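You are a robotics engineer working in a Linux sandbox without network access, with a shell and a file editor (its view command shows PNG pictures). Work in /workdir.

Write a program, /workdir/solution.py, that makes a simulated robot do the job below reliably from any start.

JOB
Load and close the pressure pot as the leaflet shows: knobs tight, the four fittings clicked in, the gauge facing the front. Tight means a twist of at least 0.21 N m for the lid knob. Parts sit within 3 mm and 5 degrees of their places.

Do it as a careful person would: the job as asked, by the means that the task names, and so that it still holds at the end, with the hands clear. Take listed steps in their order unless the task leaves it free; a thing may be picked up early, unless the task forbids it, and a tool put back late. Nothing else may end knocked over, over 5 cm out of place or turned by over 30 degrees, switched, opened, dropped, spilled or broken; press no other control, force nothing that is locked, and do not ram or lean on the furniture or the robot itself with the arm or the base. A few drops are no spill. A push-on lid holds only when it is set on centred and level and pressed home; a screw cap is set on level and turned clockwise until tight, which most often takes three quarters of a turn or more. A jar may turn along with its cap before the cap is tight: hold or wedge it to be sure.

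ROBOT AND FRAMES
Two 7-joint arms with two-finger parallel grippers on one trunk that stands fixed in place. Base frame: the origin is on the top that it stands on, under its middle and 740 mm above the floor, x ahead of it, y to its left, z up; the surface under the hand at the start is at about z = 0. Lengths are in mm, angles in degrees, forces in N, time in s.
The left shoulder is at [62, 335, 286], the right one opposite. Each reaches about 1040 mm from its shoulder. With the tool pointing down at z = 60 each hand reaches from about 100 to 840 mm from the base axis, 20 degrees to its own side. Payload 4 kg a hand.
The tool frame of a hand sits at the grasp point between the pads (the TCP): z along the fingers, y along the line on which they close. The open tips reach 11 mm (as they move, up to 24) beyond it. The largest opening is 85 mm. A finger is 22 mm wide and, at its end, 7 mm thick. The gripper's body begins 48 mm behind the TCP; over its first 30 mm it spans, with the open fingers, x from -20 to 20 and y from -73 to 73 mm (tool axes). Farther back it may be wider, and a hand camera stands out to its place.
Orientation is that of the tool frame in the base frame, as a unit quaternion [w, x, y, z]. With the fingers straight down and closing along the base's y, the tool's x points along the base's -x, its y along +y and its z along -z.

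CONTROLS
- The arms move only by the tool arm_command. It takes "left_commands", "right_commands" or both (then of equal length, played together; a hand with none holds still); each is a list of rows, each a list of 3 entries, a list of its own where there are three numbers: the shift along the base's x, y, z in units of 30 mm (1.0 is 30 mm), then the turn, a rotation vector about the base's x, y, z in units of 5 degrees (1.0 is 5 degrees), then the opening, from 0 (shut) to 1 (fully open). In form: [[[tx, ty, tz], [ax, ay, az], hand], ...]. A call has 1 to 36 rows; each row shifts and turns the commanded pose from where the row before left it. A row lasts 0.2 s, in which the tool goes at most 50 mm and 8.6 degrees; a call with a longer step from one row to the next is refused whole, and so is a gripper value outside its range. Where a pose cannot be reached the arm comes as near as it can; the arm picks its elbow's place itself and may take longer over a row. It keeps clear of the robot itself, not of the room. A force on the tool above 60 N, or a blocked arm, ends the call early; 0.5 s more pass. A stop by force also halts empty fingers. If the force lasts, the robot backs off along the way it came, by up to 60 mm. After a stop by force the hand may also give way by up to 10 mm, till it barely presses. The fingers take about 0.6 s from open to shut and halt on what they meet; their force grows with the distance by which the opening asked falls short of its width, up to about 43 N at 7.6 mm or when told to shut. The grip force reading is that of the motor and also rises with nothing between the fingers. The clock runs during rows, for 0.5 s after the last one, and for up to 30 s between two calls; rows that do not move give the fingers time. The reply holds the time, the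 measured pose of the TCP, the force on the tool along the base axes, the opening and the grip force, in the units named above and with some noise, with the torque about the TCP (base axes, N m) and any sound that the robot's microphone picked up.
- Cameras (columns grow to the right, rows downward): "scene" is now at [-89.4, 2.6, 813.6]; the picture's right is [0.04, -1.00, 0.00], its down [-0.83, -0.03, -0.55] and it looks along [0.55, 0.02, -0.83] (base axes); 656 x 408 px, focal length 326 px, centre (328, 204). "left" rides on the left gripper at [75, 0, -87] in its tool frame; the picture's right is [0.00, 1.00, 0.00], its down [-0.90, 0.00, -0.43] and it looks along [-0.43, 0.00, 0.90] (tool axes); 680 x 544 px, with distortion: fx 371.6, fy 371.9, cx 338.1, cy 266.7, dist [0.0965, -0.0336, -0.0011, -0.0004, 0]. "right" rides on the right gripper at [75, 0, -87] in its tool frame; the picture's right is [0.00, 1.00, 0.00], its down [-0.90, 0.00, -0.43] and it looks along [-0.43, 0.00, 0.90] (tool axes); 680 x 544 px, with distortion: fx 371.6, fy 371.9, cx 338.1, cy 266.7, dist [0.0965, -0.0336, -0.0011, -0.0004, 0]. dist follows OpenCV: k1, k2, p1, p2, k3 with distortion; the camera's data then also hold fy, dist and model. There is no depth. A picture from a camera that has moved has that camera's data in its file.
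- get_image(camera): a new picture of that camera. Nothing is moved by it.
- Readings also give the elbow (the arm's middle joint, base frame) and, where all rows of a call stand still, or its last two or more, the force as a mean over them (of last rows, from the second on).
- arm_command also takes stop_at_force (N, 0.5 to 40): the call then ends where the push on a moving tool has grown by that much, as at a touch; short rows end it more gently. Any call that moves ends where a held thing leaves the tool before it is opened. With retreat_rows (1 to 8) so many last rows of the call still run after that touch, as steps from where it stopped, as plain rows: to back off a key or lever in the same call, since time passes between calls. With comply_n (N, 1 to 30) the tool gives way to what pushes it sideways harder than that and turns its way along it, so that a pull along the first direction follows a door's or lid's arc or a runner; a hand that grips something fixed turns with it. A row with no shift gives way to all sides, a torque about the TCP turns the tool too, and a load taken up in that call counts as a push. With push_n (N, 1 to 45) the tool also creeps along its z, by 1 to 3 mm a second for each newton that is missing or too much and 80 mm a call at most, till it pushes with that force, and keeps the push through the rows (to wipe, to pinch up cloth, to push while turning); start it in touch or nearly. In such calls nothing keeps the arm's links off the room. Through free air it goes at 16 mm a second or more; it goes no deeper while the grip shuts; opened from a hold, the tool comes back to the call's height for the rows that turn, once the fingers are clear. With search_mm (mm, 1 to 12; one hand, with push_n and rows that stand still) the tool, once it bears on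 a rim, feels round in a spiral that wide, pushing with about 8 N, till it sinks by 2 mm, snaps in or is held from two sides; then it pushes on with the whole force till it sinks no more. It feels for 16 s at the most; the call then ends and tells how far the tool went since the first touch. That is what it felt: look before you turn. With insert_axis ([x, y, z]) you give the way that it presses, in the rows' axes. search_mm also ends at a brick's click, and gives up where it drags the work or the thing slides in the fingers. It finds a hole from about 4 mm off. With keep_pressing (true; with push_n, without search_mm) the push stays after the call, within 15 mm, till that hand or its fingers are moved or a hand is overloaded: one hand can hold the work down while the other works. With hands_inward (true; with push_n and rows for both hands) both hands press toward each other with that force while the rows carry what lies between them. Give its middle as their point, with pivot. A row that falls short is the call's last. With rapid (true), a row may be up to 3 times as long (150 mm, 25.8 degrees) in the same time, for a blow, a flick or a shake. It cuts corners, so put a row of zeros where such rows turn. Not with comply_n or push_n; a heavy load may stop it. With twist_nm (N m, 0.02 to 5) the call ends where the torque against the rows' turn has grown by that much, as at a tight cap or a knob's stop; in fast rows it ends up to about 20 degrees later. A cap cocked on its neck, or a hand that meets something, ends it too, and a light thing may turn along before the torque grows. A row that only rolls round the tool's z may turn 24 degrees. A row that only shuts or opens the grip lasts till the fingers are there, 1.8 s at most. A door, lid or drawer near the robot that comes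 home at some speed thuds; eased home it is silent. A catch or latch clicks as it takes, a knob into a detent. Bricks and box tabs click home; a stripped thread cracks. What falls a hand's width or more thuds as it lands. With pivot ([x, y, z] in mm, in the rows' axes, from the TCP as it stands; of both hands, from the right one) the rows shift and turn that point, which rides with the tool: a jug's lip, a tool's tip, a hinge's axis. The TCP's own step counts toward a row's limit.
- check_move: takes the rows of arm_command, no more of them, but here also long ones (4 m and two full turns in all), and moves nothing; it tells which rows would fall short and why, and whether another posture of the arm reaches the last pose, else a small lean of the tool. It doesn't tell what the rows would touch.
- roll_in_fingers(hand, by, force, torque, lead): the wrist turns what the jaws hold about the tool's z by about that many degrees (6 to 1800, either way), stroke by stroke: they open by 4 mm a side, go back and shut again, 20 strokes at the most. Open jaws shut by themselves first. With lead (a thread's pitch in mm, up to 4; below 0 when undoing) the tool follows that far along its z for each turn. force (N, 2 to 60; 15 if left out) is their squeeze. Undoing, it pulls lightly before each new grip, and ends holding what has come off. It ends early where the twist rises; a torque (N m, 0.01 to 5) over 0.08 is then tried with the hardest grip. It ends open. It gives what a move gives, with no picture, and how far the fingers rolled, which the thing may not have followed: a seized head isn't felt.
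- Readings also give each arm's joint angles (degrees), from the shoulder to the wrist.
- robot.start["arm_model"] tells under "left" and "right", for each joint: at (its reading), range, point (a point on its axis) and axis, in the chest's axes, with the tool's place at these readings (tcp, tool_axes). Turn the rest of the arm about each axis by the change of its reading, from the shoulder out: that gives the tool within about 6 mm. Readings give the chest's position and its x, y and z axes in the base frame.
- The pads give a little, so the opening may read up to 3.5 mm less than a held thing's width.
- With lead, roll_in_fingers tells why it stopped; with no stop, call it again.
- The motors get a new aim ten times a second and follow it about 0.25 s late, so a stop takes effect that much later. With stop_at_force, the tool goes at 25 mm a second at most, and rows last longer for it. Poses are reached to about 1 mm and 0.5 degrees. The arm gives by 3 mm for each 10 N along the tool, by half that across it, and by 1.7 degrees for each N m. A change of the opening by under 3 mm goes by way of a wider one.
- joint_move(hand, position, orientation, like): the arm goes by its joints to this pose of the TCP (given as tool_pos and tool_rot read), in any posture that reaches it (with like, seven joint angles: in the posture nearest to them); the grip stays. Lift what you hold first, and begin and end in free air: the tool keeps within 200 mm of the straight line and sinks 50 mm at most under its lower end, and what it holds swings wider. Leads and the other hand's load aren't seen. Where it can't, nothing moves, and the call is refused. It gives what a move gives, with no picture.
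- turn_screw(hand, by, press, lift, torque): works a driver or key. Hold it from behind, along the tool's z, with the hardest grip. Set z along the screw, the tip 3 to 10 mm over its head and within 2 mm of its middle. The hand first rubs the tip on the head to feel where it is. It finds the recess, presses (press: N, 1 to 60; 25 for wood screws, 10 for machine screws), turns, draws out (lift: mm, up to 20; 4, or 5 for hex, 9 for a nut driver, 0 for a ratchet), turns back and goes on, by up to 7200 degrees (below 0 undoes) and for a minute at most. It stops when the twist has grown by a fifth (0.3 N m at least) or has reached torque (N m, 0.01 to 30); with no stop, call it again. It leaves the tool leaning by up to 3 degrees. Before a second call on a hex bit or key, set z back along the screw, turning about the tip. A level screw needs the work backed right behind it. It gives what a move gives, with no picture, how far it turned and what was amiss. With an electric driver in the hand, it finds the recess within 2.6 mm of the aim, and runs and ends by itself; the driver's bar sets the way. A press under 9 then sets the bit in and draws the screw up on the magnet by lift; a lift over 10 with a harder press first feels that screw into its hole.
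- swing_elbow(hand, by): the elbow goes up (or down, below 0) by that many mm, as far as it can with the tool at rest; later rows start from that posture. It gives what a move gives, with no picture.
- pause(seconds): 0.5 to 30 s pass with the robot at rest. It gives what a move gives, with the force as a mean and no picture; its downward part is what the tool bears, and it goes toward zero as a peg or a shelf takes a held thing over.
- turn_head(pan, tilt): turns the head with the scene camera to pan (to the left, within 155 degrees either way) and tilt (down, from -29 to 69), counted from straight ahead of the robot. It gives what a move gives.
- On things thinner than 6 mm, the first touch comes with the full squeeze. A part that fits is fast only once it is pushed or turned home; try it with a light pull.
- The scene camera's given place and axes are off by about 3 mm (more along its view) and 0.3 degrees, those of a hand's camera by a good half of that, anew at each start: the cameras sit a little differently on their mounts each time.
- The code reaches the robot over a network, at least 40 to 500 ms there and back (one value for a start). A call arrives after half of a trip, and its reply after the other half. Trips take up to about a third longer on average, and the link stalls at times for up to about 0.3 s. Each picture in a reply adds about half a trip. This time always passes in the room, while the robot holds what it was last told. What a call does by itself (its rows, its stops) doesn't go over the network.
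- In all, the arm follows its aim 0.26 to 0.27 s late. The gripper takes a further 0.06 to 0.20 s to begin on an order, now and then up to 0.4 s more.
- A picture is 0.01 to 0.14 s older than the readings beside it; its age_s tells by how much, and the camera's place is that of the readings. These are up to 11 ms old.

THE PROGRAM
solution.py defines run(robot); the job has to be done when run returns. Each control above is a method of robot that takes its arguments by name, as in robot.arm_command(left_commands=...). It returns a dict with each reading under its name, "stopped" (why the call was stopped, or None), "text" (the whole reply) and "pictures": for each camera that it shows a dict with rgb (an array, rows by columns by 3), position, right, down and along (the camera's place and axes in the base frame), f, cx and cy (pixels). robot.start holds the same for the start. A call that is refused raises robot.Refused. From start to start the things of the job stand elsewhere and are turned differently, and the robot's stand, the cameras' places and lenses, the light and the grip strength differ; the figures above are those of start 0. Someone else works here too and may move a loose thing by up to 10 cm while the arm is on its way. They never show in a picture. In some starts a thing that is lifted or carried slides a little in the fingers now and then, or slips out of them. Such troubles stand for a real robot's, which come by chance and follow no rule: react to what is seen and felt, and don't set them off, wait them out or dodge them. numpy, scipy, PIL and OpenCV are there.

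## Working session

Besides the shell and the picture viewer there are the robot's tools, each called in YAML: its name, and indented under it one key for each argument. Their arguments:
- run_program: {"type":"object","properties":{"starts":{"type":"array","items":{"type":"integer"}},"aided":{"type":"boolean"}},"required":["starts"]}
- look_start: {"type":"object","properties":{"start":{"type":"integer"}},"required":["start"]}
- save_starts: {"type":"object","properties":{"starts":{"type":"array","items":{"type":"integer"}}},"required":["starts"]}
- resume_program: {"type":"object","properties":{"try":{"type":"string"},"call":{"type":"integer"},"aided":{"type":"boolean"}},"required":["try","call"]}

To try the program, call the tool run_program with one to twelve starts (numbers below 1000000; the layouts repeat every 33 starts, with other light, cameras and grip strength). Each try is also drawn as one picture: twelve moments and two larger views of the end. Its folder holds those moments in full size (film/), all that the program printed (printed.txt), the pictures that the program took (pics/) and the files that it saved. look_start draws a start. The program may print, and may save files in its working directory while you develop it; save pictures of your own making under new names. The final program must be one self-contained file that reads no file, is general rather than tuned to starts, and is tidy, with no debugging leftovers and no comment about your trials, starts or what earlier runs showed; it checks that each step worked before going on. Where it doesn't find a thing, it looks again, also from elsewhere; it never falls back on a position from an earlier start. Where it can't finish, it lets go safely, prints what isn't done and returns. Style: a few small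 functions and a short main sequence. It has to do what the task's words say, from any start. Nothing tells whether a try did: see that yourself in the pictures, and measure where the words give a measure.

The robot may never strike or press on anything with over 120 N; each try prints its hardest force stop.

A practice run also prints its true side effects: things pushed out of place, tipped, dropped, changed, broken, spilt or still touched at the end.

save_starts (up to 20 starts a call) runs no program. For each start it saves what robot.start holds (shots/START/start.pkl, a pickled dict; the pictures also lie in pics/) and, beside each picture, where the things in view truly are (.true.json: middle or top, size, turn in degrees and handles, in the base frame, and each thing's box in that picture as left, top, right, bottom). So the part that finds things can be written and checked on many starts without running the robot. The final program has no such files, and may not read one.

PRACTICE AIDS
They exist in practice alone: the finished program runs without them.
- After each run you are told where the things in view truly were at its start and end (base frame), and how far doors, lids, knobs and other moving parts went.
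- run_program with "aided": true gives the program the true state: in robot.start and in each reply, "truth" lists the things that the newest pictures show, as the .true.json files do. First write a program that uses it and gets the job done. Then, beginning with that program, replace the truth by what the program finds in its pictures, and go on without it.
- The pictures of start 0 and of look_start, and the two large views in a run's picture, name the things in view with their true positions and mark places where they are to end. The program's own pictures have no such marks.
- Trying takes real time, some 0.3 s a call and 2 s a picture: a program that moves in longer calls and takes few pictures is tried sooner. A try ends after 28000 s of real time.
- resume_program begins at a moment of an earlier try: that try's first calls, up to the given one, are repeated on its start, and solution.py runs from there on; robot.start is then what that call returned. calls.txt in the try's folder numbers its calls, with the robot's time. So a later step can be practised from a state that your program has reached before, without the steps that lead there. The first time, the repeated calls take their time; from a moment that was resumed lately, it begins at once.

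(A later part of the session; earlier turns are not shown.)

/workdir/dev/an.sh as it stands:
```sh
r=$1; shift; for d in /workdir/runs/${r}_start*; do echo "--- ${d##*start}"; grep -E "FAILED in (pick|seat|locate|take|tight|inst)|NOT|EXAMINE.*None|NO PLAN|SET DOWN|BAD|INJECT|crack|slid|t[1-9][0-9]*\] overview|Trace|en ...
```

```bash
cd /workdir; cat src/d_arm.py src/e_plan.py
```

```text
# ---------------------------------------------------------------- arms

DOWN = turn('y', 180)
UP = np.array([0, 0, 1.0])
UPPER_ARM, FOREARM, HAND = 421, 314, 309.5
# The camera, its module, the wrist, and the hand's body, which is round.
HAND_BOXES = [(-59, 99, -22, 22, -142, -81), (27, 80, -50, 50, -168, -139), (-53, 53, -53, 53, -360, -245),
              (-41, 41, -41, 41, -245, -92)]
TRAVEL_LEVEL = 290
STILL = np.zeros(6)


class Failed(Exception):
    """A step did not work out."""


class Arm:
    """One arm with its hand and camera. What it holds is a thing whose pose is in the tool's frame."""

    def __init__(self, robot, side):
        self.robot, self.side, self.sign, self.reply = robot, side, 1 if side == 'left' else -1, robot.start
        self.shoulder = np.array([60, 330 * self.sign, 286])
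        self.rest = shift(300, 480 * self.sign, 430) @ turn('z', 90 * self.sign) @ DOWN
        self.mount, self.opening = MOUNT, 85
        self.held, self.held_width, self.heard = None, 0, ''

    @property
    def pose(self):
        T = shift(*self.reply[self.side + '_tool_pos'])
        T[:3, :3] = Rotation.from_quat(np.roll(self.reply[self.side + '_tool_rot'], -1)).as_matrix()
        return T

    @property
    def width(self):
        return self.reply[self.side + '_grip_width']

    @property
    def twist(self):
        """The torque against a clockwise turn."""
        return self.reply[self.side + '_torque'][2]

    def frames(self, joints):
        """The frames of the upper arm, the forearm and the tool at these joint angles."""
        j1, j2, j3, j4, j5, j6, j7 = joints * np.array([self.sign, 1] * 3 + [self.sign])
        upper = shift(*self.shoulder) @ turn('z', -j1) @ turn('y', j2)
        fore = upper @ shift(z=UPPER_ARM) @ turn('z', j3) @ turn('y', j4)
        return upper, fore, fore @ shift(z=FOREARM) @ turn('z', j5) @ turn('y', j6) @ shift(z=HAND) @ turn('z', j7 + 180)

    def posture(self, pose):
        """The joint angles for a tool pose, with the elbow up."""
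        wrist = apply(pose, (0, 0, -HAND)) - self.shoulder
        j4 = np.arccos(np.clip((wrist @ wrist - UPPER_ARM ** 2 - FOREARM ** 2) / (2 * UPPER_ARM * FOREARM), -1, 1))
        j2 = angle_between(wrist, UP) - heading((UPPER_ARM + FOREARM * np.cos(j4), FOREARM * np.sin(j4)))
        R = (turn('z', heading(wrist)) @ turn('y', j2 + np.degrees(j4))).T @ pose @ turn('z', 180)
        side = 1 if R[0, 2] >= 0 else -1
        j5, j6, j7 = heading(side * R[:2, 2]), side * angle_between(R[:3, 2], UP), heading(side * R[2, :2] * [-1, 1])
        return np.array([-heading(wrist), j2, 0, np.degrees(j4), j5, j6, j7]) * ([self.sign, 1] * 3 + [self.sign])

    def strain(self, pose):
        """A cost that grows near the joints' limits and the wrist's singularity; infinite out of reach."""
        j1, j2, _, j4, j5, j6, j7 = self.posture(pose)
        room = np.array([125 - abs(j1), j2 + 40, j4 - 15, 141 - j4, 105 - abs(j5), 112 - abs(j6), abs(j6), 160 - abs(j7)])
        return np.inf if room.min() < 0 else np.sum(np.maximum(1 - room / 30, 0) ** 2)

    def within_reach(self, pose):
        """The pose, drawn level toward the shoulder as far as need be."""
        x, y, z = apply(pose, (0, 0, -HAND)) - self.shoulder
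        excess = max(0, 1 - np.sqrt(max(722 ** 2 - z ** 2, 0) / (x * x + y * y)))
        return shift(-x * excess, -y * excess) @ pose

    def lowest(self, pose):
        points = corners(finger_boxes(0) + finger_boxes(self.opening) + HAND_BOXES)
        return apply(pose, points if self.held is None else np.vstack([points, self.held.points]))[:, 2].min()

    def raised(self, pose, level=TRAVEL_LEVEL):
        """The pose lifted above the level; leaning less and farther from the shoulder if the joints call for that."""
        outward, axis = (pose[:3, 3] - self.shoulder) * [1, 1, 0], np.cross(UP, pose[:3, 2])
        easing = np.r_[outward * 120 / norm(outward), axis * angle_between(pose[:3, 2], -UP) / (norm(axis) + 1e-9)]
        for share in np.linspace(0, 1, 6):
            high = nudged(pose, easing * share)
            high = self.within_reach(shift(z=max(0, level - self.lowest(high))) @ high)
            if self.strain(high) < np.inf:
                break
        return high

    def sweep(self, start, goal, count):
        """Tool poses along the way that the joints take from start to goal."""
        return [self.frames(joints)[2] for joints in np.linspace(self.posture(start), self.posture(goal), count + 1)[1:]]

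    def call(self, control, **arguments):
        """Runs a control and tells whether it was stopped. Fails if what the hand held is gone."""
        self.reply = control(**arguments)
        self.heard += ' '.join(line for line in self.reply['text'].splitlines() if line.startswith('heard'))
        if self.held and (self.width < self.held_width / 3 or 'left the tool' in str(self.reply['stopped'])):
            name = self.held.name
            self.grip(self.held_width + 20)
            raise Failed(f'the {name} slipped out of the fingers')
        return bool(self.reply['stopped'])

    def command(self, steps, **options):
        rows = [[(step[:3] / 30).tolist(), (step[3:] / 5).tolist(), self.opening / 85] for step in np.array(steps, float)]
        return any(self.call(self.robot.arm_command, **{self.side + '_commands': rows[i:i + 36]}, **options)
                   for i in range(0, len(rows), 36))

    def grip(self, opening):
        if opening > 0:
            self.held = None
        self.opening = float(min(opening, 85))
        self.command([STILL])

    def slide(self, goal, pace=40, **options):
        """Moves in a straight line, by pace mm a row, and tells whether it was stopped."""
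        step = difference(self.pose, goal)
        count = int(max(norm(step[:3]) / pace, norm(step[3:]) / 8)) + 1
        return self.command([step / count] * count + [STILL] * 2, **options)

    def move(self, goal, pace=40, **options):
        if self.slide(goal, pace, **options) or norm(difference(self.pose, goal)[:3]) > 12:
            raise Failed(f'the {self.side} arm was held up')

    def creep(self, goal, force=8):
        """Moves exactly to the goal; fails at the first touch."""
        self.move(goal, 5, stop_at_force=force)
        self.settle(goal)

    def settle(self, goal):
        for _ in range(3):
            if norm((step := difference(self.pose, goal))[:3]) > .5:
                self.command([step * .75, STILL, STILL])

    def fly(self, goal):
        """Moves by the joints, in pieces short enough for the way to be known."""
        pieces = int(norm(np.diff([pose[:3, 3] for pose in [self.pose] + self.sweep(self.pose, goal, 6)], axis=0), axis=1).sum() / 450) + 1
        for pose in self.sweep(self.pose, goal, pieces)[:-1] + [goal]:
            try:
                self.swing(pose)
            except self.robot.Refused:
                self.unwind()
                for between in self.sweep(self.pose, pose, 4)[:-1] + [pose]:
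                    self.move(between)

    def swing(self, pose):
        quaternion = np.roll(Rotation.from_matrix(pose[:3, :3]).as_quat(), 1)
        if self.call(self.robot.joint_move, hand=self.side, position=pose[:3, 3].tolist(),
                     orientation=quaternion.tolist(), like=self.posture(pose).tolist()):
            raise Failed(f'the {self.side} arm was held up')

    def unwind(self):
        """Returns to the elbow-up posture if straight moves have led the arm out of it."""
        if np.abs(self.posture(self.pose) - self.reply[self.side + '_joint angles']).max() > 70:
            with contextlib.suppress(self.robot.Refused):
                self.swing(self.pose)

    def look(self):
        return View(self.robot.get_image(camera=self.side)['pictures'][self.side], self)


def viewpoint(target, distance, yaw, slant):
    """The tool pose whose camera sees the target clear of the fingers, at this slant from the vertical."""
    return (shift(*target) @ turn('z', yaw) @ turn('y', -slant) @ shift(z=distance)
            @ turn('y', 13) @ DOWN @ shift(*-CAMERA))


# ---------------------------------------------------------------- planning

class Scene:
    """What is known of the table: the fixed things, the loose ones, and the parts that are in their places."""

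    def __init__(self, robot):
        self.arms = [Arm(robot, 'left'), Arm(robot, 'right')]
        self.fixed, self.loose, self.placed = [Thing('robot', np.eye(4))], [], []
        self.wood, self.busy, self.table = np.zeros((0, 3)), self.arms[1], None

    @property
    def headroom(self):
        """How low an empty hand may fly: over anything that someone may have moved, or that is not yet known."""
        return 190 if self.named('leaflet') else TRAVEL_LEVEL

    def things(self, but=None):
        return [thing for thing in self.fixed + self.loose + self.placed if thing is not but]

    def cloud(self, but=None):
        return np.vstack([thing.surface for thing in self.things(but)] + [self.wood])

    def named(self, name):
        return next((thing for thing in self.things() if thing.name == name), None)

    def other(self, arm):
        return self.arms[arm is self.arms[0]]


class Obstacles:
    """Points on everything that an arm must keep clear of, with the other arm at rest."""

    def __init__(self, scene, arm, but=None):
        other = scene.other(arm)
        links = [prism('/', rectangle(r, r), *span).placed(frame) for frame, r, span in zip(
            other.frames(other.posture(other.rest)), (55, 55, 90), ((0, UPPER_ARM + 50), (0, FOREARM + 50), (-HAND, 20)))]
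        clouds = [thing.surface for thing in scene.things(but)] + [scene.wood, surface(links, 15)]
        self.arm, self.count = arm, len(clouds)
        self.owners = np.repeat(np.arange(len(clouds)), [len(cloud) for cloud in clouds])
        self.points = np.float32([*np.vstack(clouds).T, np.ones(len(self.owners))])

    def crowding(self, poses, width, limit=np.inf):
        """A cost that grows as the hand or forearm nears the table or any obstacle; infinite at a touch or the limit."""
        gaps, hand = np.full(self.count + 1, 35, np.float32), np.float32(finger_boxes(width) + HAND_BOXES)
        for pose in poses:
            forearm = self.arm.frames(self.arm.posture(pose))[1], np.float32([(-50, 50, -50, 50, 0, FOREARM)])
            for frame, boxes in ((pose, hand), forearm):
                local, low, high = np.float32(inv(frame)[:3]) @ self.points, boxes.T[::2, :, None], boxes.T[1::2, :, None]
                near = np.flatnonzero(((local > low.min(1) - 35) & (local < high.max(1) + 35)).all(0))
                local = local.take(near, 1)[:, None]
                outside = np.maximum(low - local, local - high)
                if boxes is hand:
                    outside[0, -1] = np.hypot(*local[:2, 0]) - high[0, -1]
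                np.minimum.at(gaps, self.owners[near], outside.max(0).min(0))
            gaps[-1] = min(gaps[-1], apply(pose, corners(hand))[:, 2].min())
            if gaps.min() < -1 or (cost := np.sum(6 / (gaps + 2) - 6 / 37)) >= limit:
                return np.inf
        return cost

    def risk(self, way, width, limit=np.inf):
        """The cost of moving in straight lines through these poses and on up to the travelling level."""
        cost = max(self.arm.strain(pose) for pose in way)
        if cost < limit:
            cost += self.crowding(self.path(way), width, limit - cost)
        if cost < limit:
            wrist_flips = np.abs(np.diff([self.arm.posture(pose)[4] for pose in self.path(way)])) > 90
            return cost + 8 * wrist_flips.any()
        return np.inf

    def path(self, way):
        yield way[0]
        for start, end in zip(way, way[1:] + [self.arm.raised(way[-1])]):
            step = difference(start, end)
            yield from (nudged(start, step * share) for share in np.linspace(0, 1, int(norm(step[:3]) / 25) + 2)[1:])


def grip_pose(point, width, lean=0, below=np.inf, beside=np.inf):
    """The tool's pose in a part's frame. The finger tips reach no farther than so much below and beside the point."""
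    along, across = np.abs(turn('z', lean)[:2, 0]) + 1e-9
    depth = max(min((below - 11 * across) / along, (beside - 11 * along) / across), 0)
    return shift(*point) @ turn('y', lean) @ DOWN @ shift(z=depth - tip_reach(width))


def holds(height, width, spins, leans, cost=0, radius=0, **reach):
    """Ways to hold a part at this height: for each lean about the closing line a cost, the width, and the tool's poses."""
    return [(cost + (lean / 25) ** 2, width, [turn('z', spin) @ grip_pose((0, side, height), width, lean, **reach) for spin in spins])
            for lean in sorted({*leans, *np.negative(leans)}) for side in {-radius, radius}]


def between_pads(points, half_width):
    """The extent, along the closing line, of those points (in the tool's frame) that lie between pads this wide."""
    x, y, z = points[(abs(points[:, 0]) < half_width) & (points[:, 2] < tip_reach(0))].T
    return (y.min(), y.max()) if len(y) and z.min() > -25 else (-85, 85)


def pinches(thing):
    """Ways to hold a thing as it lies, from any side where the pads meet it squarely. They serve for moving it aside."""
    found, base = [], heading(thing.pose[:3, 2 * (thing.tilt < 179)])
    for solid, lean in itertools.product([solid for solid in thing.solids if solid.facing is None], range(-40, 61, 20)):
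        centre = apply(thing.pose, solid.points.mean(0))
        below = min(centre[2] - thing.bottom - 2, 14)
        frames = [inv(thing.pose) @ shift(*centre) @ turn('z', base + spin) for spin in ALL_ROUND]
        local = [apply(inv(frame @ grip_pose((0, 0, 0), 0, lean, below)), SURFACES[thing.name]) for frame in frames]
        spans, cores = (np.array([between_pads(points, half) for points in local]) for half in (12, 6))
        widths = np.ptp(spans, axis=1)
        square = widths < np.min([np.roll(widths, 1), np.roll(widths, -1), np.ptp(cores, axis=1)], 0) + 1
        found += [(3 + (lean / 25) ** 2, widths[k], [frames[k] @ grip_pose((0, spans[k].mean(), 0), widths[k], lean, below)])
                  for k in np.flatnonzero(square & (widths < 70) & (below > 2 + abs(lean) / 6))]
    return found


ALL_ROUND, FLATS, LOBE_TIPS = range(0, 360, 15), range(0, 360, 60), range(30, 360, 60)
STEEP, FLAT = (0, 10, 20, 30, 40, 50, 60), (50, 60, 70, 80, 90)
HOLDS = {
    'bottle': holds(108, 32, ALL_ROUND, STEEP, below=11),
    'strainer': holds(91, 33, ALL_ROUND, STEEP, below=6.5) + holds(89, 33, ALL_ROUND, FLAT[1:], 1, beside=13),
    'seal': holds(5, 10.5, ALL_ROUND, [0], radius=58, below=3.5) + holds(5, 10.5, ALL_ROUND, [10], 10, radius=58, below=5.5),
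    'lid': holds(33, 24, np.arange(22.5, 360, 45), STEEP, below=10),
    'knob': holds(16, 31.5, FLATS, STEEP, below=9) + holds(16, 36, LOBE_TIPS, STEEP[1:] + FLAT, 3, below=12, beside=11)
            + holds(13, 31.5, FLATS, [120], -15, beside=0),
    'tube': holds(149, 16, ALL_ROUND, STEEP, below=11) + holds(145, 16, ALL_ROUND, FLAT, 1, beside=7),
    'regulator': holds(42, 25.6, ALL_ROUND, STEEP, below=14) + holds(41, 25.6, ALL_ROUND, FLAT, 1, beside=9.5),
    'valve': holds(32, 20, ALL_ROUND, STEEP, below=13) + holds(29, 20, ALL_ROUND, FLAT, 1, beside=7.5),
    'gauge': holds(50, 22, (90, 270), STEEP + FLAT, below=14, beside=14) + holds(50, 22, (90, 270), [120], -15, below=14, beside=14)
             + holds(46, 43, (0, 180), STEEP, 1, below=10) + holds(46, 43, (0, 180), FLAT, 2, beside=8),
}
# For each part: the height of its foot in its place, how far it sinks from being free to there, how far above its
# place it may be let go, and how far off it may then look.
SEATS = {'bottle': (8, 124, 18, 2.8), 'strainer': (38.3, 83, 15, 4.5), 'seal': (128, 4, 12, 2.5), 'lid': (135, 26, 11, 2.5),
         'knob': (147.7, 13, 8, 5), 'tube': (45, 128, 0, 4.5), **dict.fromkeys(SOCKETS, (145, 12, 0, 4.5))}
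KEYED, CLICKING = ('lid', 'gauge'), ('tube', *SOCKETS)


@dataclass
class Plan:
    cost: float
    arm: Arm = None
    width: float = None
    grip: np.ndarray = None
    retreat: np.ndarray = None
    target: np.ndarray = None


def way_out(arm, pose, lift, direction=UP):
    """The pose, the pose lifted, and a pose well clear of the surroundings, all square to the closing line."""
    square = np.eye(3) - np.outer(pose[:3, 1], pose[:3, 1])
    lifted = shift(*square @ UP * lift) @ pose
    return [pose, lifted, arm.within_reach(shift(*square @ direction * 55) @ lifted)]


def lift_for(thing):
    """How far straight up the thing must go to be free of whatever it may stand in."""
    return max(15, SEATS[thing.name][1] + 8 if thing.tilt < 20 else 0)


def best_plan(scene, thing, target, tried=(), start=None, ways=None):
    """The safest arm and grip that serve both for picking the thing up and for putting it at the target, or None.
    Grasps like those tried before cost more. With start, the thing is taken to be there."""
    around, thing = [Obstacles(scene, arm, thing) for arm in scene.arms], thing if start is None else thing.at(start)
    choices = [(cost + (obstacles.arm is not scene.busy) / 2, obstacles, width, grips)
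               for obstacles in around for cost, width, all_grips in ways or HOLDS[thing.name]
               for grips in ([[grip] for grip in all_grips] if thing.name in KEYED else [all_grips])]
    best, lift = Plan(40), lift_for(thing)
    for cost, obstacles, width, grips in sorted(choices, key=lambda choice: choice[0]):
        arm, picks = obstacles.arm, []
        for grip in grips:
            if (grasp := thing.pose @ grip)[2, 2] < -.4 and cost < best.cost:
                repeats = sum(np.sum(grasp[:3, :3] * earlier[:3, :3]) > 2.8 for earlier in tried)
                picks += [(2 * repeats + extra, way_out(arm, grasp, lift, retreat), grip, retreat)
                          for extra, retreat in [(0, UP), (3, -grasp[:3, 2])][:1 + (lift < 40)]]
        pick_cost, pick = cheapest(obstacles, picks, width + 11, best.cost - cost)
        if pick:
            puts = [(0, way_out(arm, shift(z=3) @ target @ grip, SEATS[thing.name][1] + 6), target @ grip) for grip in grips]
            put_cost, put = cheapest(obstacles, puts, width + 8, best.cost - cost - pick_cost)
            if put:
                best = Plan(cost + pick_cost + put_cost, arm, width, *pick[2:], put[2] @ inv(pick[2]))
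    return best if best.arm else None


def spare_spot(scene, thing):
    """The most open place on the table within easy reach."""
    taken = scene.cloud(but=thing)[::5, :2]
    return max(itertools.product(range(220, 620, 20), range(-360, 361, 20)),
               key=lambda spot: min(norm(taken - spot, axis=1).min(), cv2.pointPolygonTest(scene.table, spot, True) + 50))


def laid_out(thing, spot, step=30):
    """Poses on this spot of the table in which the thing lies as it does now."""
    return [shift(*spot) @ turn('z', yaw) @ shift(*-thing.centre[:2], -thing.bottom) @ thing.pose for yaw in range(0, 360, step)]


def any_plan(scene, thing, target, tried=(), start=None):
    """A good plan to the target or else, if that is safer, to a pose from which the thing can be gripped better."""
    best = best_plan(scene, thing, target, tried, start)
    if best and best.cost < 20:
        return best
    spot = spare_spot(scene, thing)
    stops = [(target @ turn('z', yaw), None) for yaw in (180, 90, 270) if thing.name == 'gauge']
    stops += [(pose, None) for rest in rests(thing.name) if rest.tilt < 179 and (rest.tilt > 1 or thing.name not in CLICKING)
              for pose in laid_out(rest, spot, 60)]
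    if start is None and thing.tilt > 20:
        stops += itertools.product(laid_out(thing, spot), [pinches(thing)])
    for stop, ways in stops:
        if (plan := best_plan(scene, thing, stop, tried, start, ways)) and plan.cost < (best.cost - 3 if best else np.inf):
            if (onward := (any_plan if ways else best_plan)(scene, thing, target, start=stop)) and onward.cost < 20:
                best = plan
        if best and best.cost < 20:
            break
    return best


def cheapest(obstacles, options, width, limit):
    """Of options (a cost, a way, and more) the one with the least cost and risk, if that is under the limit."""
    best = None
    for option in options:
        if (cost := option[0] + obstacles.risk(option[1], width, limit - option[0] - .05)) < limit:
            limit, best = cost, option
    return limit, best


def travel(scene, arm, goal):
    """Takes the tool to the goal: directly if there is ample room, else over the top of everything."""
    if arm is not scene.busy:
        cross(scene, scene.busy, scene.busy.rest)
    scene.busy = arm
    cross(scene, arm, goal)


def cross(scene, arm, goal):
    direct = [arm.pose] + arm.sweep(arm.pose, goal, 20)
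    if min(map(arm.lowest, direct)) > (TRAVEL_LEVEL if arm.held else scene.headroom):
        if Obstacles(scene, arm).crowding(direct, 85) < .01:
            arm.unwind()
            return arm.fly(goal)
    for level in TRAVEL_LEVEL + np.array([0, 40, 80]):
        start, end = arm.raised(arm.pose, level), arm.raised(goal, level)
        if min(map(arm.lowest, arm.sweep(start, end, 10))) > TRAVEL_LEVEL - 10:
            break
    arm.move(start)
    arm.unwind()
    arm.fly(end)
    arm.move(goal)
```

```bash
cd /workdir; cat src/f_job.py
```

```text
# ---------------------------------------------------------------- finding things

STOCK = 'leaflet lid seal rack block bottle stand strainer tube regulator valve gauge knob knob knob'.split()
OVERVIEW = ((400, 400), 40), ((620, 100), 20), ((480, 250), 90), ((250, 80), 170), ((280, 330), 250)
LEVELS = 0, 13, 143


def overview(scene, swing=0):
    """Views of the whole table from high up, by both hands."""
    views = []
    for arm in scene.arms:
        for (x, y), yaw in OVERVIEW:
            pose = viewpoint((x, y * arm.sign, 0), 520, yaw * arm.sign + swing, 20)
            if arm.strain(pose) < np.inf:
                with contextlib.suppress(Failed):
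                    travel(scene, arm, pose)
                    views.append(arm.look())
    return views


def look_at(scene, arm, target, distance, count, views=()):
    """Adds views of the target from free and different sides, till there are so many."""
    views, obstacles, options = list(views), Obstacles(scene, arm), []
    higher = obstacles.points[:3, obstacles.points[2] > target[2] + 25].T - target
    for yaw, slant, farther in itertools.product(range(0, 360, 30), (22, 35, 48), (0, 90, 180)):
        pose = viewpoint(target, distance + farther, yaw, slant)
        if arm.lowest(pose) > scene.headroom - 20 and (cost := obstacles.risk([pose], 85, 3)) < 3:
            ray = (apply(pose, CAMERA) - target) / (distance + farther)
            hidden = np.any((norm(np.cross(higher, ray), axis=1) < 24) & (higher @ ray < distance))
            options.append((cost + 3 * hidden + abs(slant - 38) / 50 + farther / 60, ray, pose))

    def total(option):
        cost, ray, pose = option
        likeness = sum(max(0, 1 - angle_between(ray, view.pose[:3, 3] - target) / 65) for view in views)
        return cost + 4 * likeness + np.abs(arm.posture(pose) - arm.posture(arm.pose)).max() / 200

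    while options and len(views) < count:
        with contextlib.suppress(Failed):
            travel(scene, arm, options.pop(np.argmin([total(option) for option in options]))[2])
            views.append(arm.look())
    if not views:
        raise Failed(f'the {arm.side} hand gets no view of {target.round()}')
    return views


def look_round(scene, pot):
    return [view for arm in reversed(scene.arms) for view in look_at(scene, arm, apply(pot.pose, (0, 0, 110)), 315, 3)]


def take_stock(scene):
    """Finds the pot, calibrates both hands on it, and finds everything else."""
    views = overview(scene)
    pot = find('pot', views, scene.things()) or find('pot', views := views + overview(scene, 30), scene.things())
    if pot is None:
        raise Failed('the pot is not to be seen')
    views += look_round(scene, pot)
    calibrate(scene.arms, [view for view in views if view.shows(pot.centre)], pot)
    for view in views:
        view.adjust()
    scene.fixed.append(pot)
    for _ in range(2):  # what is known after the first round no longer confuses the search for its neighbours
        update(scene, views)
    taken = scene.cloud()
    scene.table = cv2.convexHull(np.float32(taken[taken[:, 2] < 30, :2]))


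def update(scene, views, levels=(0,)):
    """Forgets loose things that the views refute, and searches them for whatever is missing."""
    for thing in list(scene.loose):
        if not thing.sunk and any(view.shows(thing.centre) for view in views):
            discount(scene, thing, views)
            if refuted(thing, views, .15) and refuted(settled(thing, views), views):
                scene.loose.remove(thing)
    for k, name in enumerate(STOCK):
        if [thing.name for thing in scene.things()].count(name) <= STOCK[:k].count(name):
            if thing := find(name, views, scene.things(), (0,) if name in FIXTURES else levels):
                scene.loose.append(thing)
    for view in views:
        view.discount(scene.things())
    cells, share = votes(views, 'wood', 12)
    scene.wood = cells[share > .6]


def discount(scene, thing, views):
    for view in views:
        view.discount([] if thing.sunk else scene.things(but=thing))


def refit(scene, thing, views):
    discount(scene, thing, views)
    tilt = 2 if thing.name in ('seal', 'lid', 'knob') else .1
    return fitted(thing, views, (3, 3, 3, tilt, tilt, 8), (4, 3, 2, 1)) if thing.sunk else settled(thing, views)


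def examine(scene, arm, guess):
    """Looks closely where a loose thing is thought to be. Returns what is found there, if anything, and the views."""
    views, thing = [], None
    for count in (2 if guess.tilt < 20 else 3), 4:
        views = look_at(scene, arm, guess.centre, 280 if guess.sunk else 300, count, views)
        if guess.sunk and confirmed(thing := refit(scene, guess, views), views):
            break
        if not guess.sunk or count == 4:
            levels = LEVELS if guess.bottom > 20 else (0,)
            if thing := find(guess.name, views, scene.things(but=guess), levels, [Thing(guess.name, guess.pose)]):
                break
    scene.loose.remove(guess)
    scene.loose += [thing] * bool(thing)
    update(scene, views)
    return thing, views


def locate(scene, name, target, swing):
    """Finds a loose part, searching the whole table if need be. Returns it with close views of it."""
    if not any(thing.name == name for thing in scene.loose):
        update(scene, overview(scene, swing) + look_round(scene, scene.named('pot')), LEVELS)
    for _ in range(3):
        if guess := max((thing for thing in scene.loose if thing.name == name), key=lambda thing: thing.sunk, default=None):
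            plan = Plan(0, scene.busy) if guess.sunk else best_plan(scene, guess, target)
            arm = plan.arm if plan else min(scene.arms, key=lambda arm: norm(arm.shoulder - guess.centre))
            thing, views = examine(scene, arm, guess)
            if thing in scene.loose and norm(thing.centre - guess.centre) < 60:
                return thing, views
    raise Failed(f'the {name} is not to be seen')


def in_place(thing, target):
    """Whether all visible points of the thing are near enough to where they belong."""
    offset = inv(target) @ thing.pose
    if thing.name not in KEYED:
        offset = offset @ turn('z', -heading(offset[:2, 0]))
    points = np.vstack([solid.points for solid in thing.solids])
    return norm(apply(offset, points) - points, axis=1).max() < SEATS[thing.name][3]


# ---------------------------------------------------------------- picking and placing

# Where a part is tried after it has missed its hole: along the pads, in which it may have slid, and across them.
PROBES = (0, 0), (2.6, 0), (-2.6, 0), (0, 2), (0, -2), (5.2, 0), (-5.2, 0), (7.8, 0), (-7.8, 0)


def pick(scene, thing, plan, views):
    """Checks from just above that the thing is still there, grips it and lifts it clear."""
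    arm = plan.arm
    arm.grip(plan.width + 11)
    travel(scene, arm, way_out(arm, thing.pose @ plan.grip, 15, plan.retreat)[2])
    discount(scene, thing, last := [arm.look()])
    now = fitted(thing, last, (5, 5, .01, .01, .01, 5), (5, 3, 2, 1))
    if refuted(now, last, .2) or norm(now.centre - thing.centre) > 3.5:
        raise Failed(f'the {thing.name} has moved')
    if norm(difference(thing.pose, better := refit(scene, thing, views + last).pose)) < 8:
        thing.pose = better
    grasp, lifted, clear = way_out(arm, thing.pose @ plan.grip, 15, plan.retreat)
    try:
        arm.move(clear)
        arm.move(lifted, 5, stop_at_force=8)
        arm.creep(grasp)
        arm.grip(0)
        if not -3.5 < arm.width - plan.width < 5:
            raise Failed(f'the fingers did not close on the {thing.name}')
    except Failed:
        let_go(arm, plan.width + 11, plan.retreat)
        raise
    arm.held, arm.held_width = Thing(thing.name, inv(plan.grip)), arm.width
    for pose in way_out(arm, grasp, lift_for(thing), plan.retreat)[1:]:
        arm.move(pose, 12)


def let_go(arm, opening, direction=UP):
    arm.grip(opening)
    for pose in way_out(arm, arm.pose, 15, direction)[1:]:
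        arm.slide(pose, 15)


def seat(arm, place):
    """Lowers the held part till the tool is at its place, feeling for the way in. The part stays in the hand."""
    name = arm.held.name
    rim, (_, sink, slack, _) = SEATS[name][1], SEATS[name]
    sideways = turn('z', heading(place[:3, 1]) - 90)[:3, :2]

    def height():
        return arm.pose[2, 3] - place[2, 3]

    def astray():
        return norm(arm.pose[:2, 3] - place[:2, 3]) > 11

    def home(slack):
        return 'snap' in arm.heard if name in CLICKING else rim - height() > sink - slack and not astray()

    for probe in PROBES:
        aim, arm.heard = shift(*sideways @ probe) @ place, ''
        if not arm.slide(shift(z=rim + 6) @ aim, 5, stop_at_force=5):
            arm.settle(shift(z=rim + 6) @ aim)
            arm.slide(shift(z=-4) @ aim, 4, stop_at_force=5)
        rim, before = max(rim, height()), 42
        while name in ('lid', 'knob', *CLICKING) and not home(2) and height() < before - 2 and not astray():
            before = height()
            arm.command([STILL] * 4, push_n=18, search_mm=4, insert_axis=[0, 0, -1])
        if home(slack):
            return
        arm.move(shift(z=rim + 6 - height()) @ arm.pose, 8)
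    raise Failed(f'the {name} does not go into its place')


def set_down(scene, arm, thing, pose):
    """Sets the held thing down at this pose on the table or, if the arm does not get there, right below the hand."""
    with contextlib.suppress(Failed):
        travel(scene, arm, way_out(arm, pose @ inv(arm.held.pose), 15)[2])
    if arm.held:
        with contextlib.suppress(Failed):
            arm.slide(shift(z=-2 - arm.lowest(arm.pose)) @ arm.pose, 4, stop_at_force=4)
    thing.pose, thing.sunk = pose, False
    let_go(arm, arm.held_width + 12)


def transfer(scene, thing, views, plan, target):
    """Picks the thing up and leaves it where the plan says, or after a mishap on the spare spot.
    Tells whether it has gone into its place."""
    arm, was = plan.arm, thing.at(thing.pose)
    try:
        pick(scene, thing, plan, views)
        if norm(plan.target[:3, 3] - target[:3, 3]) > 1:
            set_down(scene, arm, thing, plan.target)
            return False
        travel(scene, arm, arm.within_reach(shift(z=SEATS[thing.name][1] + 50) @ plan.target @ plan.grip))
        thing.pose, thing.sunk = plan.target, True
        seat(arm, plan.target @ plan.grip)
        let_go(arm, arm.width + 9)
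        return 'pop' not in arm.heard
    finally:
        if arm.held:
            obstacles = Obstacles(scene, arm, thing)
            set_down(scene, arm, thing, min(laid_out(was, spare_spot(scene, thing)), key=lambda pose: obstacles.risk(
                way_out(arm, shift(z=5) @ pose @ plan.grip, 15), arm.width + 12)))


def place_of(scene, name, spot=(0, 0)):
    pot = scene.named('pot')
    x, y, _ = apply((scene.named('lid') if name in CLICKING else pot).pose, (*spot, 0))
    return shift(x, y, SEATS[name][0]) @ turn('z', heading(pot.pose[:3, 0]))


def install(scene, name, spot=(0, 0)):
    """Fetches a part and puts it in its place, till a close look shows it there."""
    target, tried, seated = place_of(scene, name, spot), [], False
    for attempt in range(12):
        try:
            thing, views = locate(scene, name, target, swing=(-1) ** attempt * 7 * attempt)
            if in_place(thing, target) and (seated or name not in CLICKING):
                scene.loose.remove(thing)
                return scene.placed.append(Thing(name, thing.pose, True))
            if not (plan := any_plan(scene, thing, target, tried)):
                raise Failed(f'there is no safe grip on the {name}')
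            tried, seated = tried + [thing.pose @ plan.grip], False
            seated = transfer(scene, thing, views, plan, target)
        except Failed as trouble:
            print(f'{trouble}; trying again')
    raise Failed(f'the {name} could not be put in')


# ---------------------------------------------------------------- the knobs

TIGHT, PITCH, STROKE = .34, 1.25, 240


def screw(arm, angle, pace, **options):
    """Turns the tool clockwise by pace degrees a row, following the thread. Tells whether it was stopped."""
    return arm.command([(0, 0, -pace * PITCH / 360, 0, 0, -pace)] * max(1, round(angle / pace)), **options)


def run_down(arm):
    """Spins the gripped knob down to just above the lid."""
    for _ in range(5):
        if screw(arm, STROKE, 20, twist_nm=.25):
            return
        arm.grip(46)
        arm.command([(0, 0, 0, 0, 0, STROKE / 12)] * 12)
        arm.grip(0)
    screw(arm, 180, 6, twist_nm=.25)


def nip_up(arm):
    """Turns the gripped knob for at most a stroke, till it is tight. Tells whether it was tight already."""
    start = arm.pose
    for _ in range(12):
        arm.command([(0, 0, 0, 0, 0, -1)] * 2 + [STILL] * 3)
        turned = (heading((inv(start) @ arm.pose)[:2, 0]) + 20) % 360 - 20
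        if arm.twist > TIGHT or turned > STROKE - 10:
            break
        if arm.twist < .1:
            screw(arm, STROKE - 5 - turned, 2.5, twist_nm=.2)
    return arm.twist > TIGHT and turned < 12


def work_knob(scene, knob, action):
    """Grips a knob on its stud from above, with the wrist wound back for a full stroke, and does the action."""
    stud = min((apply(scene.named('pot').pose, (*s, knob.pose[2, 3])) for s in STUDS), key=lambda p: norm(p - knob.centre))
    grip = grip_pose((0, 0, 16), 31.5, below=5)
    poses = [shift(*stud) @ turn('z', heading(knob.pose[:3, 0]) + spin) @ grip for spin in FLATS]
    _, arm, pose = min(((abs(arm.posture(pose)[6] * arm.sign + STROKE / 2) / 10 + (arm is not scene.busy)
                         + arm.strain(pose @ turn('z', STROKE / 2)), arm, pose) for arm in scene.arms for pose in poses),
                       key=lambda choice: choice[0])
    arm.grip(46)
    travel(scene, arm, shift(z=30) @ pose)
    arm.creep(pose)
    arm.grip(0)
    result = action(arm)
    knob.pose = arm.pose @ inv(grip)
    let_go(arm, 46)
    return result


def tighten_knobs(scene):
    """Runs all knobs down, then tightens them in rounds till each holds the twist without turning."""
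    knobs = [thing for thing in scene.placed if thing.name == 'knob']
    for knob in knobs:
        work_knob(scene, knob, run_down)
    if not any(all([work_knob(scene, knob, nip_up) for knob in knobs]) for _ in range(8)):
        raise Failed('the knobs do not get tight')
    lid = scene.named('lid')
    lid.pose = refit(scene, lid, look_at(scene, scene.busy, lid.centre, 280, 3)).pose
    if not in_place(lid, place_of(scene, 'lid')):
        raise Failed('the lid does not sit right')


# ---------------------------------------------------------------- the job

def run(robot):
    scene = Scene(robot)
    steps = [('finding the parts', take_stock)]
    steps += [(name, install, name) for name in ('bottle', 'strainer', 'seal', 'lid')]
    steps += [('knob', install, 'knob', stud) for stud in STUDS] + [('tightening the knobs', tighten_knobs)]
    steps += [('tube', install, 'tube')] + [(name, install, name, socket) for name, socket in SOCKETS.items()]
    try:
        while steps:
            _, step, *arguments = steps[0]
            step(scene, *arguments)
            del steps[0]
    except (Failed, robot.Refused) as trouble:
        print(f'Stopped: {trouble}. Not done:', ', '.join(title for title, *_ in steps))
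    with contextlib.suppress(Failed, robot.Refused):
        scene.busy.grip(scene.busy.width + 10)
        cross(scene, scene.busy, scene.busy.rest)
```

```bash
cd /workdir; N=14 bash dev/an.sh 021; cat dev/inject.py; cat dev/tail.py
```

```text
--- 33
[143 t393] INJECT drop seal [423.  31. 208.]
[162 t440] EXAMINE seal@[281 193  16] t0/3 err[-130.3  221.3 -118.5] 4 views -> None
[162 t440] FAILED in locate : the seal is not to be seen
[162 t440] overview
[200 t550] FAILED in locate : the seal is not to be seen
[200 t550] overview
[234 t662] FAILED in locate : the seal is not to be seen
[234 t662] overview
[265 t758] FAILED in locate : the seal is not to be seen
[265 t758] overview
[295 t865] FAILED in locate : the seal is not to be seen
[295 t865] overview
[331 t1015] NOT in place seal 9.5 False
[488 t1384] FAILED in pick : the fingers did not close on the knob
--- 34
[69 t210] FAILED in pick : the bottle slipped out of the fingers
[77 t235] EXAMINE bottle@[569 335  57] t0/90 err[-179.3 -355.    28.5] 4 views -> None
[77 t235] FAILED in locate : the bottle is not to be seen
[77 t235] overview
[114 t346] FAILED in locate : the bottle is not to be seen
[114 t346] overview
[149 t468] FAILED in locate : the bottle is not to be seen
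[149 t468] overview
[179 t581] FAILED in locate : the bottle is not to be seen
[179 t581] overview
[210 t688] FAILED in locate : the bottle is not to be seen
[210 t688] overview
[242 t824] FAILED in locate : the bottle is not to be seen
[242 t824] overview
--- 35
[73 t236] INJECT drop bottle [419.  71. 303.]
[84 t266] EXAMINE bottle@[513 174  57] t0/0 err[ 92.3 103.6  -8.5] 4 views -> None
[84 t266] FAILED in locate : the bottle is not to be seen
[84 t266] overview
[121 t371] FAILED in locate : the bottle is not to be seen
[121 t371] overview
[156 t486] FAILED in locate : the bottle is not to be seen
[156 t486] overview
[186 t591] FAILED in locate : the bottle is not to be seen
[186 t591] overview
[217 t691] FAILED in locate : the bottle is not to be seen
[217 t691] overview
[249 t822] FAILED in locate : the bottle is not to be seen
[249 t822] overview
--- 36
[71 t206] INJECT drop bottle [477.  86. 252.]
[74 t211] FAILED in pick : the bottle slipped out of the fingers
[312 t778] INJECT drop knob [282. -41.  54.]
[315 t782] FAILED in pick : the knob slipped out of the fingers
[349 t876] overview
[484 t1247] INJECT drop valve [395. -71. 253.]
[503 t1293] EXAMINE valve@[514 -59  24] t0/0 err[ 117.9    4.9 -145. ] 4 views -> None
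[503 t1293] FAILED in locate : the valve is not to be seen
[503 t1293] overview
[608 t1577] INJECT drop gauge [ 340. -271.   96.]
[611 t1581] FAILED in pick : the gauge slipped out of the fingers
[684 t1758] EXAMINE gauge@[460 -30 179] t0/90 err[-248.8 -151.6  167.6] y-91 4 views -> None
[684 t1758] FAILED in locate : the gauge is not to be seen
[684 t1758] overview
--- 37
[222 t582] INJECT drop knob [285. 120. 323.]
[294 t750] overview
[335 t850] FAILED in locate : the knob is not to be seen
[335 t850] overview
[376 t972] FAILED in locate : the knob is not to be seen
[376 t972] overview
[417 t1088] FAILED in locate : the knob is not to be seen
[417 t1088] overview
[456 t1203] FAILED in locate : the knob is not to be seen
[456 t1203] overview
[491 t1311] FAILED in locate : the knob is not to be seen
[491 t1311] overview
[526 t1413] FAILED in locate : the knob is not to be seen
[526 t1413] overview
--- 38
[68 t213] INJECT drop bottle [556. 253. 307.]
[71 t218] FAILED in pick : the bottle slipped out of the fingers
[158 t470] SET DOWN
[175 t525] EXAMINE bottle@[ 440 -240   57] t0/90 err[193.   57.   28.5] 4 views -> None
[175 t525] FAILED in locate : the bottle is not to be seen
[175 t525] overview
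[277 t777] FAILED in seat : the bottle does not go into its place
[277 t777] SET DOWN
[309 t850] FAILED in pick : the right arm was held up
[309 t850] SET DOWN
[342 t923] FAILED in pick : the bottle slipped out of the fingers
[402 t1094] FAILED in pick : the strainer slipped out of the fingers
[423 t1150] INJECT drop strainer [491. 574. 398.]
[594 t1594] INJECT drop knob [441. 243. 322.]
--- 39
[213 t588] INJECT drop knob [338. -29. 245.]
[289 t874] FAILED in seat : the knob does not go into its place
[289 t874] SET DOWN
[378 t1199] FAILED in seat : the knob does not go into its place
[378 t1199] SET DOWN
[455 t1506] FAILED in seat : the knob does not go into its place
[455 t1506] SET DOWN
[543 t1829] FAILED in seat : the knob does not go into its place
[543 t1829] SET DOWN
[625 t2147] FAILED in seat : the knob does not go into its place
[625 t2147] SET DOWN
[725 t2524] FAILED in seat : the knob does not go into its place
[725 t2524] SET DOWN
[846 t2943] FAILED in seat : the knob does not go into its place
--- 40
[73 t196] INJECT drop bottle [480.  72. 302.]
[88 t233] EXAMINE bottle@[143 -95  57] t0/0 err[-337.9 -165.2   -8.5] 4 views -> None
[88 t233] FAILED in locate : the bottle is not to be seen
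[88 t233] overview
[125 t340] FAILED in locate : the bottle is not to be seen
[125 t340] overview
[160 t449] FAILED in locate : the bottle is not to be seen
[160 t449] overview
[191 t550] FAILED in locate : the bottle is not to be seen
[191 t550] overview
[222 t643] FAILED in locate : the bottle is not to be seen
[222 t643] overview
[254 t766] FAILED in locate : the bottle is not to be seen
[254 t766] overview
--- 41
[74 t213] INJECT drop bottle [421. 121. 303.]
[85 t239] EXAMINE bottle@[442 313  56] t0/0 err[ 23.4 194.4  -8.5] 4 views -> None
[85 t239] FAILED in locate : the bottle is not to be seen
[85 t239] overview
[121 t348] FAILED in locate : the bottle is not to be seen
[121 t348] overview
[155 t460] FAILED in locate : the bottle is not to be seen
[155 t460] overview
[185 t565] FAILED in locate : the bottle is not to be seen
[185 t565] overview
[215 t664] FAILED in locate : the bottle is not to be seen
[215 t664] overview
[247 t800] FAILED in locate : the bottle is not to be seen
[247 t800] overview
--- 42
[143 t393] INJECT drop seal [369. -59. 207.]
[162 t440] EXAMINE seal@[268 183  16] t0/2 err[-159.2  211.6 -118.5] 4 views -> None
[162 t440] FAILED in locate : the seal is not to be seen
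[162 t440] overview
[218 t612] EXAMINE seal@[431 -30  31] t10/2 err[   4.4   -1.3 -103. ] 4 views -> None
[218 t612] FAILED in locate : the seal is not to be seen
[218 t612] overview
[256 t727] FAILED in locate : the seal is not to be seen
[256 t727] overview
[286 t828] FAILED in locate : the seal is not to be seen
[286 t828] overview
[316 t930] FAILED in locate : the seal is not to be seen
[316 t930] overview
[352 t1083] NOT in place seal 12.6 False
--- 43
[109 t281] INJECT drop strainer [420.  67. 399.]
[124 t316] EXAMINE strainer@[207 125  48] t0/0 err[-214.3   58.   -38.5] 4 views -> None
[124 t316] FAILED in locate : the strainer is not to be seen
[124 t316] overview
[161 t420] FAILED in locate : the strainer is not to be seen
[161 t420] overview
[204 t575] EXAMINE strainer@[423  72  63] t0/0 err[  2.2   5.2 -22.8] 4 views -> None
[204 t575] FAILED in locate : the strainer is not to be seen
[204 t575] overview
[234 t669] FAILED in locate : the strainer is not to be seen
[234 t669] overview
[265 t774] FAILED in locate : the strainer is not to be seen
[265 t774] overview
[297 t906] FAILED in locate : the strainer is not to be seen
--- 44
[91 t261] EXAMINE bottle@[475 155  28] t90/90 err[-66.   20.9   0. ] 4 views -> None
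[91 t261] FAILED in locate : the bottle is not to be seen
[91 t261] overview
[173 t514] SET DOWN
[263 t680] FAILED in seat : the bottle does not go into its place
[263 t680] SET DOWN
[459 t1129] INJECT drop lid [ 783. -226.  145.]
[462 t1133] FAILED in pick : the lid slipped out of the fingers
[600 t1444] INJECT drop knob [603.  44. 321.]
[619 t1489] EXAMINE knob@[ 486 -119   12] t0/0 err[ -44.4  -60.7 -147.5] y-12 4 views -> None
[619 t1489] FAILED in locate : the knob is not to be seen
[619 t1489] overview
[683 t1694] INJECT drop tube [320. 155. 366.]
[686 t1698] FAILED in pick : the tube slipped out of the fingers


# ======== practice harness: lets go of parts on purpose to exercise the recovery
class _I: left=None; rng=None; todo=set(); k=0
_call=Arm.call
def _icall(self,control,**a):
    r=_call(self,control,**a)
    if self.held and _I.left is not None:
        _I.left-=1
        if _I.left<0:
            _I.left=None; _say('INJECT drop',self.held.name,self.pose[:3,3].round())
            self.robot.arm_command(**{self.side+'_commands':[[[0,0,0],[0,0,0],min(1,(self.width+14)/85)]]+[[[0,0,0],[0,0,0],min(1,(self.width+14)/85)]]*3})
            _call(self,self.robot.arm_command,**{self.side+'_commands':[[[0,0,0],[0,0,0],0]]})
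    return r
Arm.call=_icall
_inst=install
def install(sc,n,*a):
    if _I.rng is None:
        _I.rng=np.random.default_rng(int(abs(sc.named('pot').pose[0,3])*1e4)); _I.todo=set(_I.rng.choice(11,NDROP,replace=False))
    _I.left=int(_I.rng.integers(0,5)) if _I.k in _I.todo else None; _I.k+=1
    try: _inst(sc,n,*a)
    finally: _I.left=None
_seat=seat
def seat(*a):
    _I.left=None; return _seat(*a)
def tighten_knobs(sc): pass
NDROP=4


# ======== development only
import pickle as _pk, time as _tm, traceback as _tb
np.set_printoptions(suppress=True,linewidth=200,precision=1)
_N={'sealant bottle':'bottle','neck strainer':'strainer','lid seal':'seal','pot lid':'lid','lid knob':'knob','dip tube':'tube','pressure gauge':'gauge','safety valve':'valve','air regulator':'regulator','strainer rack':'block','fittings rack':'rack','tube stand':'stand','leaflet':'leaflet'}
_MID={'bottle':(0,0,56.5),'strainer':(0,0,47.5),'seal':(0,0,3.5),'lid':(-13,0,19),'knob':(0,0,11.5),'tube':(0,0,78),'gauge':(0,0,33.7),'valve':(0,0,24),'regulator':(0,0,26),'block':(0,0,43),'rack':(0,0,12.5),'stand':(0,0,70),'leaflet':(98,0,133)}
_SYM={'lid':360,'knob':60,'gauge':360,'block':90,'rack':180,'leaflet':360}
class _D: t=0; n=0; truth=[]; f=None; log=None; scene=None; ck=None
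def _say(*a): print(f'[{_D.n} t{_D.t:.0f}]',*a,file=_D.f,flush=True)
def _err(t):
    m=apply(t.pose,_MID.get(t.name,(0,0,0))); head=f'{t.name}@{m.round().astype(int)} t{t.tilt:.0f}'
    c=[x for x in _D.truth if _N.get(x['name'])==t.name]
    if not c: return head
    x=min(c,key=lambda x:norm(m-x['centre'])); d=m-x['centre']; S=_SYM.get(t.name)
    dy=(heading(-t.pose[:3,1])+(90 if t.name=='rack' else 0)-x['yaw']+S/2)%S-S/2 if S else 0
    return head+f'/{x["tilt"]} err{d}'+(f' y{dy:.0f}' if S else '')
class _Proxy:
    def __init__(s,r): s.r=r; s.start=r.start; s.Refused=r.Refused; _pk.dump({k:v for k,v in r.start.items() if k!='pictures'},_D.log)
    def __getattr__(s,name):
        def f(**k):
            try: rep=getattr(s.r,name)(**k)
            except s.r.Refused as e:
                _say('REFUSED',name,e,np.round(k.get('like',[]))); _pk.dump((name,k,str(e)),_D.log); raise
            _D.n+=1; _D.t=rep.get('time',_D.t); d=dict(rep)
            if rep.get('pictures'):
                d['pictures']={c:{**{a:b for a,b in p.items() if a!='rgb'},'jpg':cv2.imencode('.png',p['rgb'][...,::-1])[1]} for c,p in rep['pictures'].items()}
                t=rep.get('truth'); _D.truth=(t['things'] if isinstance(t,dict) else t) or []
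            _pk.dump((name,k,d),_D.log); _D.log.flush()
            ex=[l[:95] for l in rep['text'].split('\n') if l and not l.startswith(('left_','right_','chest','head ','time','truth','left j','right j','stops so'))]
            if ex and name!='get_image':
                side=k.get('hand') or ('left' if 'left_commands' in k else 'right')
                _say('  ',{a:b for a,b in k.items() if a in('stop_at_force','twist_nm','push_n')} or name,np.array(rep[side+'_tool_pos']),'f',np.array(rep[side+'_wrist_force']),[l.replace('the force on the tool changed by as much as was asked','touch').replace('the torque grew by the amount asked','twist').split('; the comm')[0] for l in ex])
            return rep
        return f
def _wrap(name,after=None,before=None):
    f=globals()[name]
    def g(*a,**k):
        if before: before(*a)
        try: r=f(*a,**k)
        except Failed as e: _say('FAILED in',name,':',e); raise
        if after: after(r,*a)
        return r
    globals()[name]=g
def _held(arm): return _err(Thing(arm.held.name,arm.pose@arm.held.pose))
def _ag(t,v): a=agreement(t,v); return f'[{a[0]/max(a[1],.01):.2f} {a[1]:.1f} {support(t,v):.2f}]'
def _keep(scene,*a):
    _D.scene=scene
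    _pk.dump(('scene',_D.n,dict(fixed=[(t.name,t.pose,t.sunk) for t in scene.fixed],loose=[(t.name,t.pose,t.sunk) for t in scene.loose],placed=[(t.name,t.pose,t.sunk) for t in scene.placed],arms=[(x.mount,x.opening) for x in scene.arms],busy=scene.arms.index(scene.busy),wood=scene.wood,table=scene.table)),_D.log); _D.log.flush()
_wrap('take_stock',lambda r,sc:_say('stock pot',sc.named('pot').pose[:3,3],round(heading(sc.named('pot').pose[:3,0]),1),[difference(MOUNT,a.mount) for a in sc.arms],'n',len(sc.loose),'BAD' *(len(sc.loose)<15)))
_wrap('overview',None,lambda *a:_say('overview'))
_wrap('install',None,lambda sc,n,*a:(_keep(sc),_say('=====',n)))
_wrap('tighten_knobs',None,lambda sc:(_keep(sc),_say('===== tighten')))
_wrap('locate',lambda r,sc,*a:(discount(sc,r[0],r[1]),_say('located',_err(r[0]),_ag(r[0],r[1]))))
_wrap('pick',None,lambda sc,t,pl,v:_say('plan',pl.arm.side,f'c{pl.cost:.1f} w{pl.width} lean {angle_between(-(t.pose@pl.grip)[:3,2],UP):.0f}/{angle_between(-(pl.target@pl.grip)[:3,2],UP):.0f}','side' if pl.retreat[2]<.999 else '',pl.target[:3,3].round()))
_wrap('seat',lambda r,arm,p:_say('seated',difference(p,arm.pose)[:3]),lambda arm,p:_say('held w',arm.width,_held(arm)))
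def _mis(t,g):
    o=inv(g)@t.pose
    if t.name not in KEYED: o=o@turn('z',-heading(o[:2,0]))
    P=np.vstack([s.points for s in t.solids]); return round(norm(apply(o,P)-P,axis=1).max(),1)
_wrap('in_place',lambda r,t,g:_mis(t,g)<25 and _say('in_place' if r else 'NOT in place',t.name,_mis(t,g),t.sunk))
_wrap('examine',lambda r,sc,arm,g:(r[0] is None or len(r[1])>3) and _say('EXAMINE',_err(g),len(r[1]),'views ->',r[0] and _err(r[0])))
_wrap('set_down',None,lambda *a:_say('SET DOWN'))
_wrap('any_plan',lambda r,*a:r is None and _say('NO PLAN'))
_wrap('transfer')
_wrap('nip_up',lambda r,arm:_say('nip',r,'twist',arm.twist,'w',arm.width,'j7',arm.reply[arm.side+'_joint angles'][6]*arm.sign,'z',round(arm.pose[2,3],1)),lambda arm:_say('  grip twist',arm.twist,'w',arm.width,'j7',arm.reply[arm.side+'_joint angles'][6]*arm.sign,'f',arm.reply[arm.side+'_wrist_force']))
_wrap('run_down',lambda r,arm:_say('run down',arm.side,'w',arm.width,'f',arm.reply[arm.side+'_wrist_force'],'twist',arm.twist))
_run=run
def run(robot):
    _D.f=open('trace.txt','w'); _D.log=open('log.pkl','wb'); t0=_tm.time()
    try: _run(_Proxy(robot))
    except Exception: _say(_tb.format_exc()); raise
    _say('end; cpu',round(_tm.process_time()),'real',round(_tm.time()-t0))
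```

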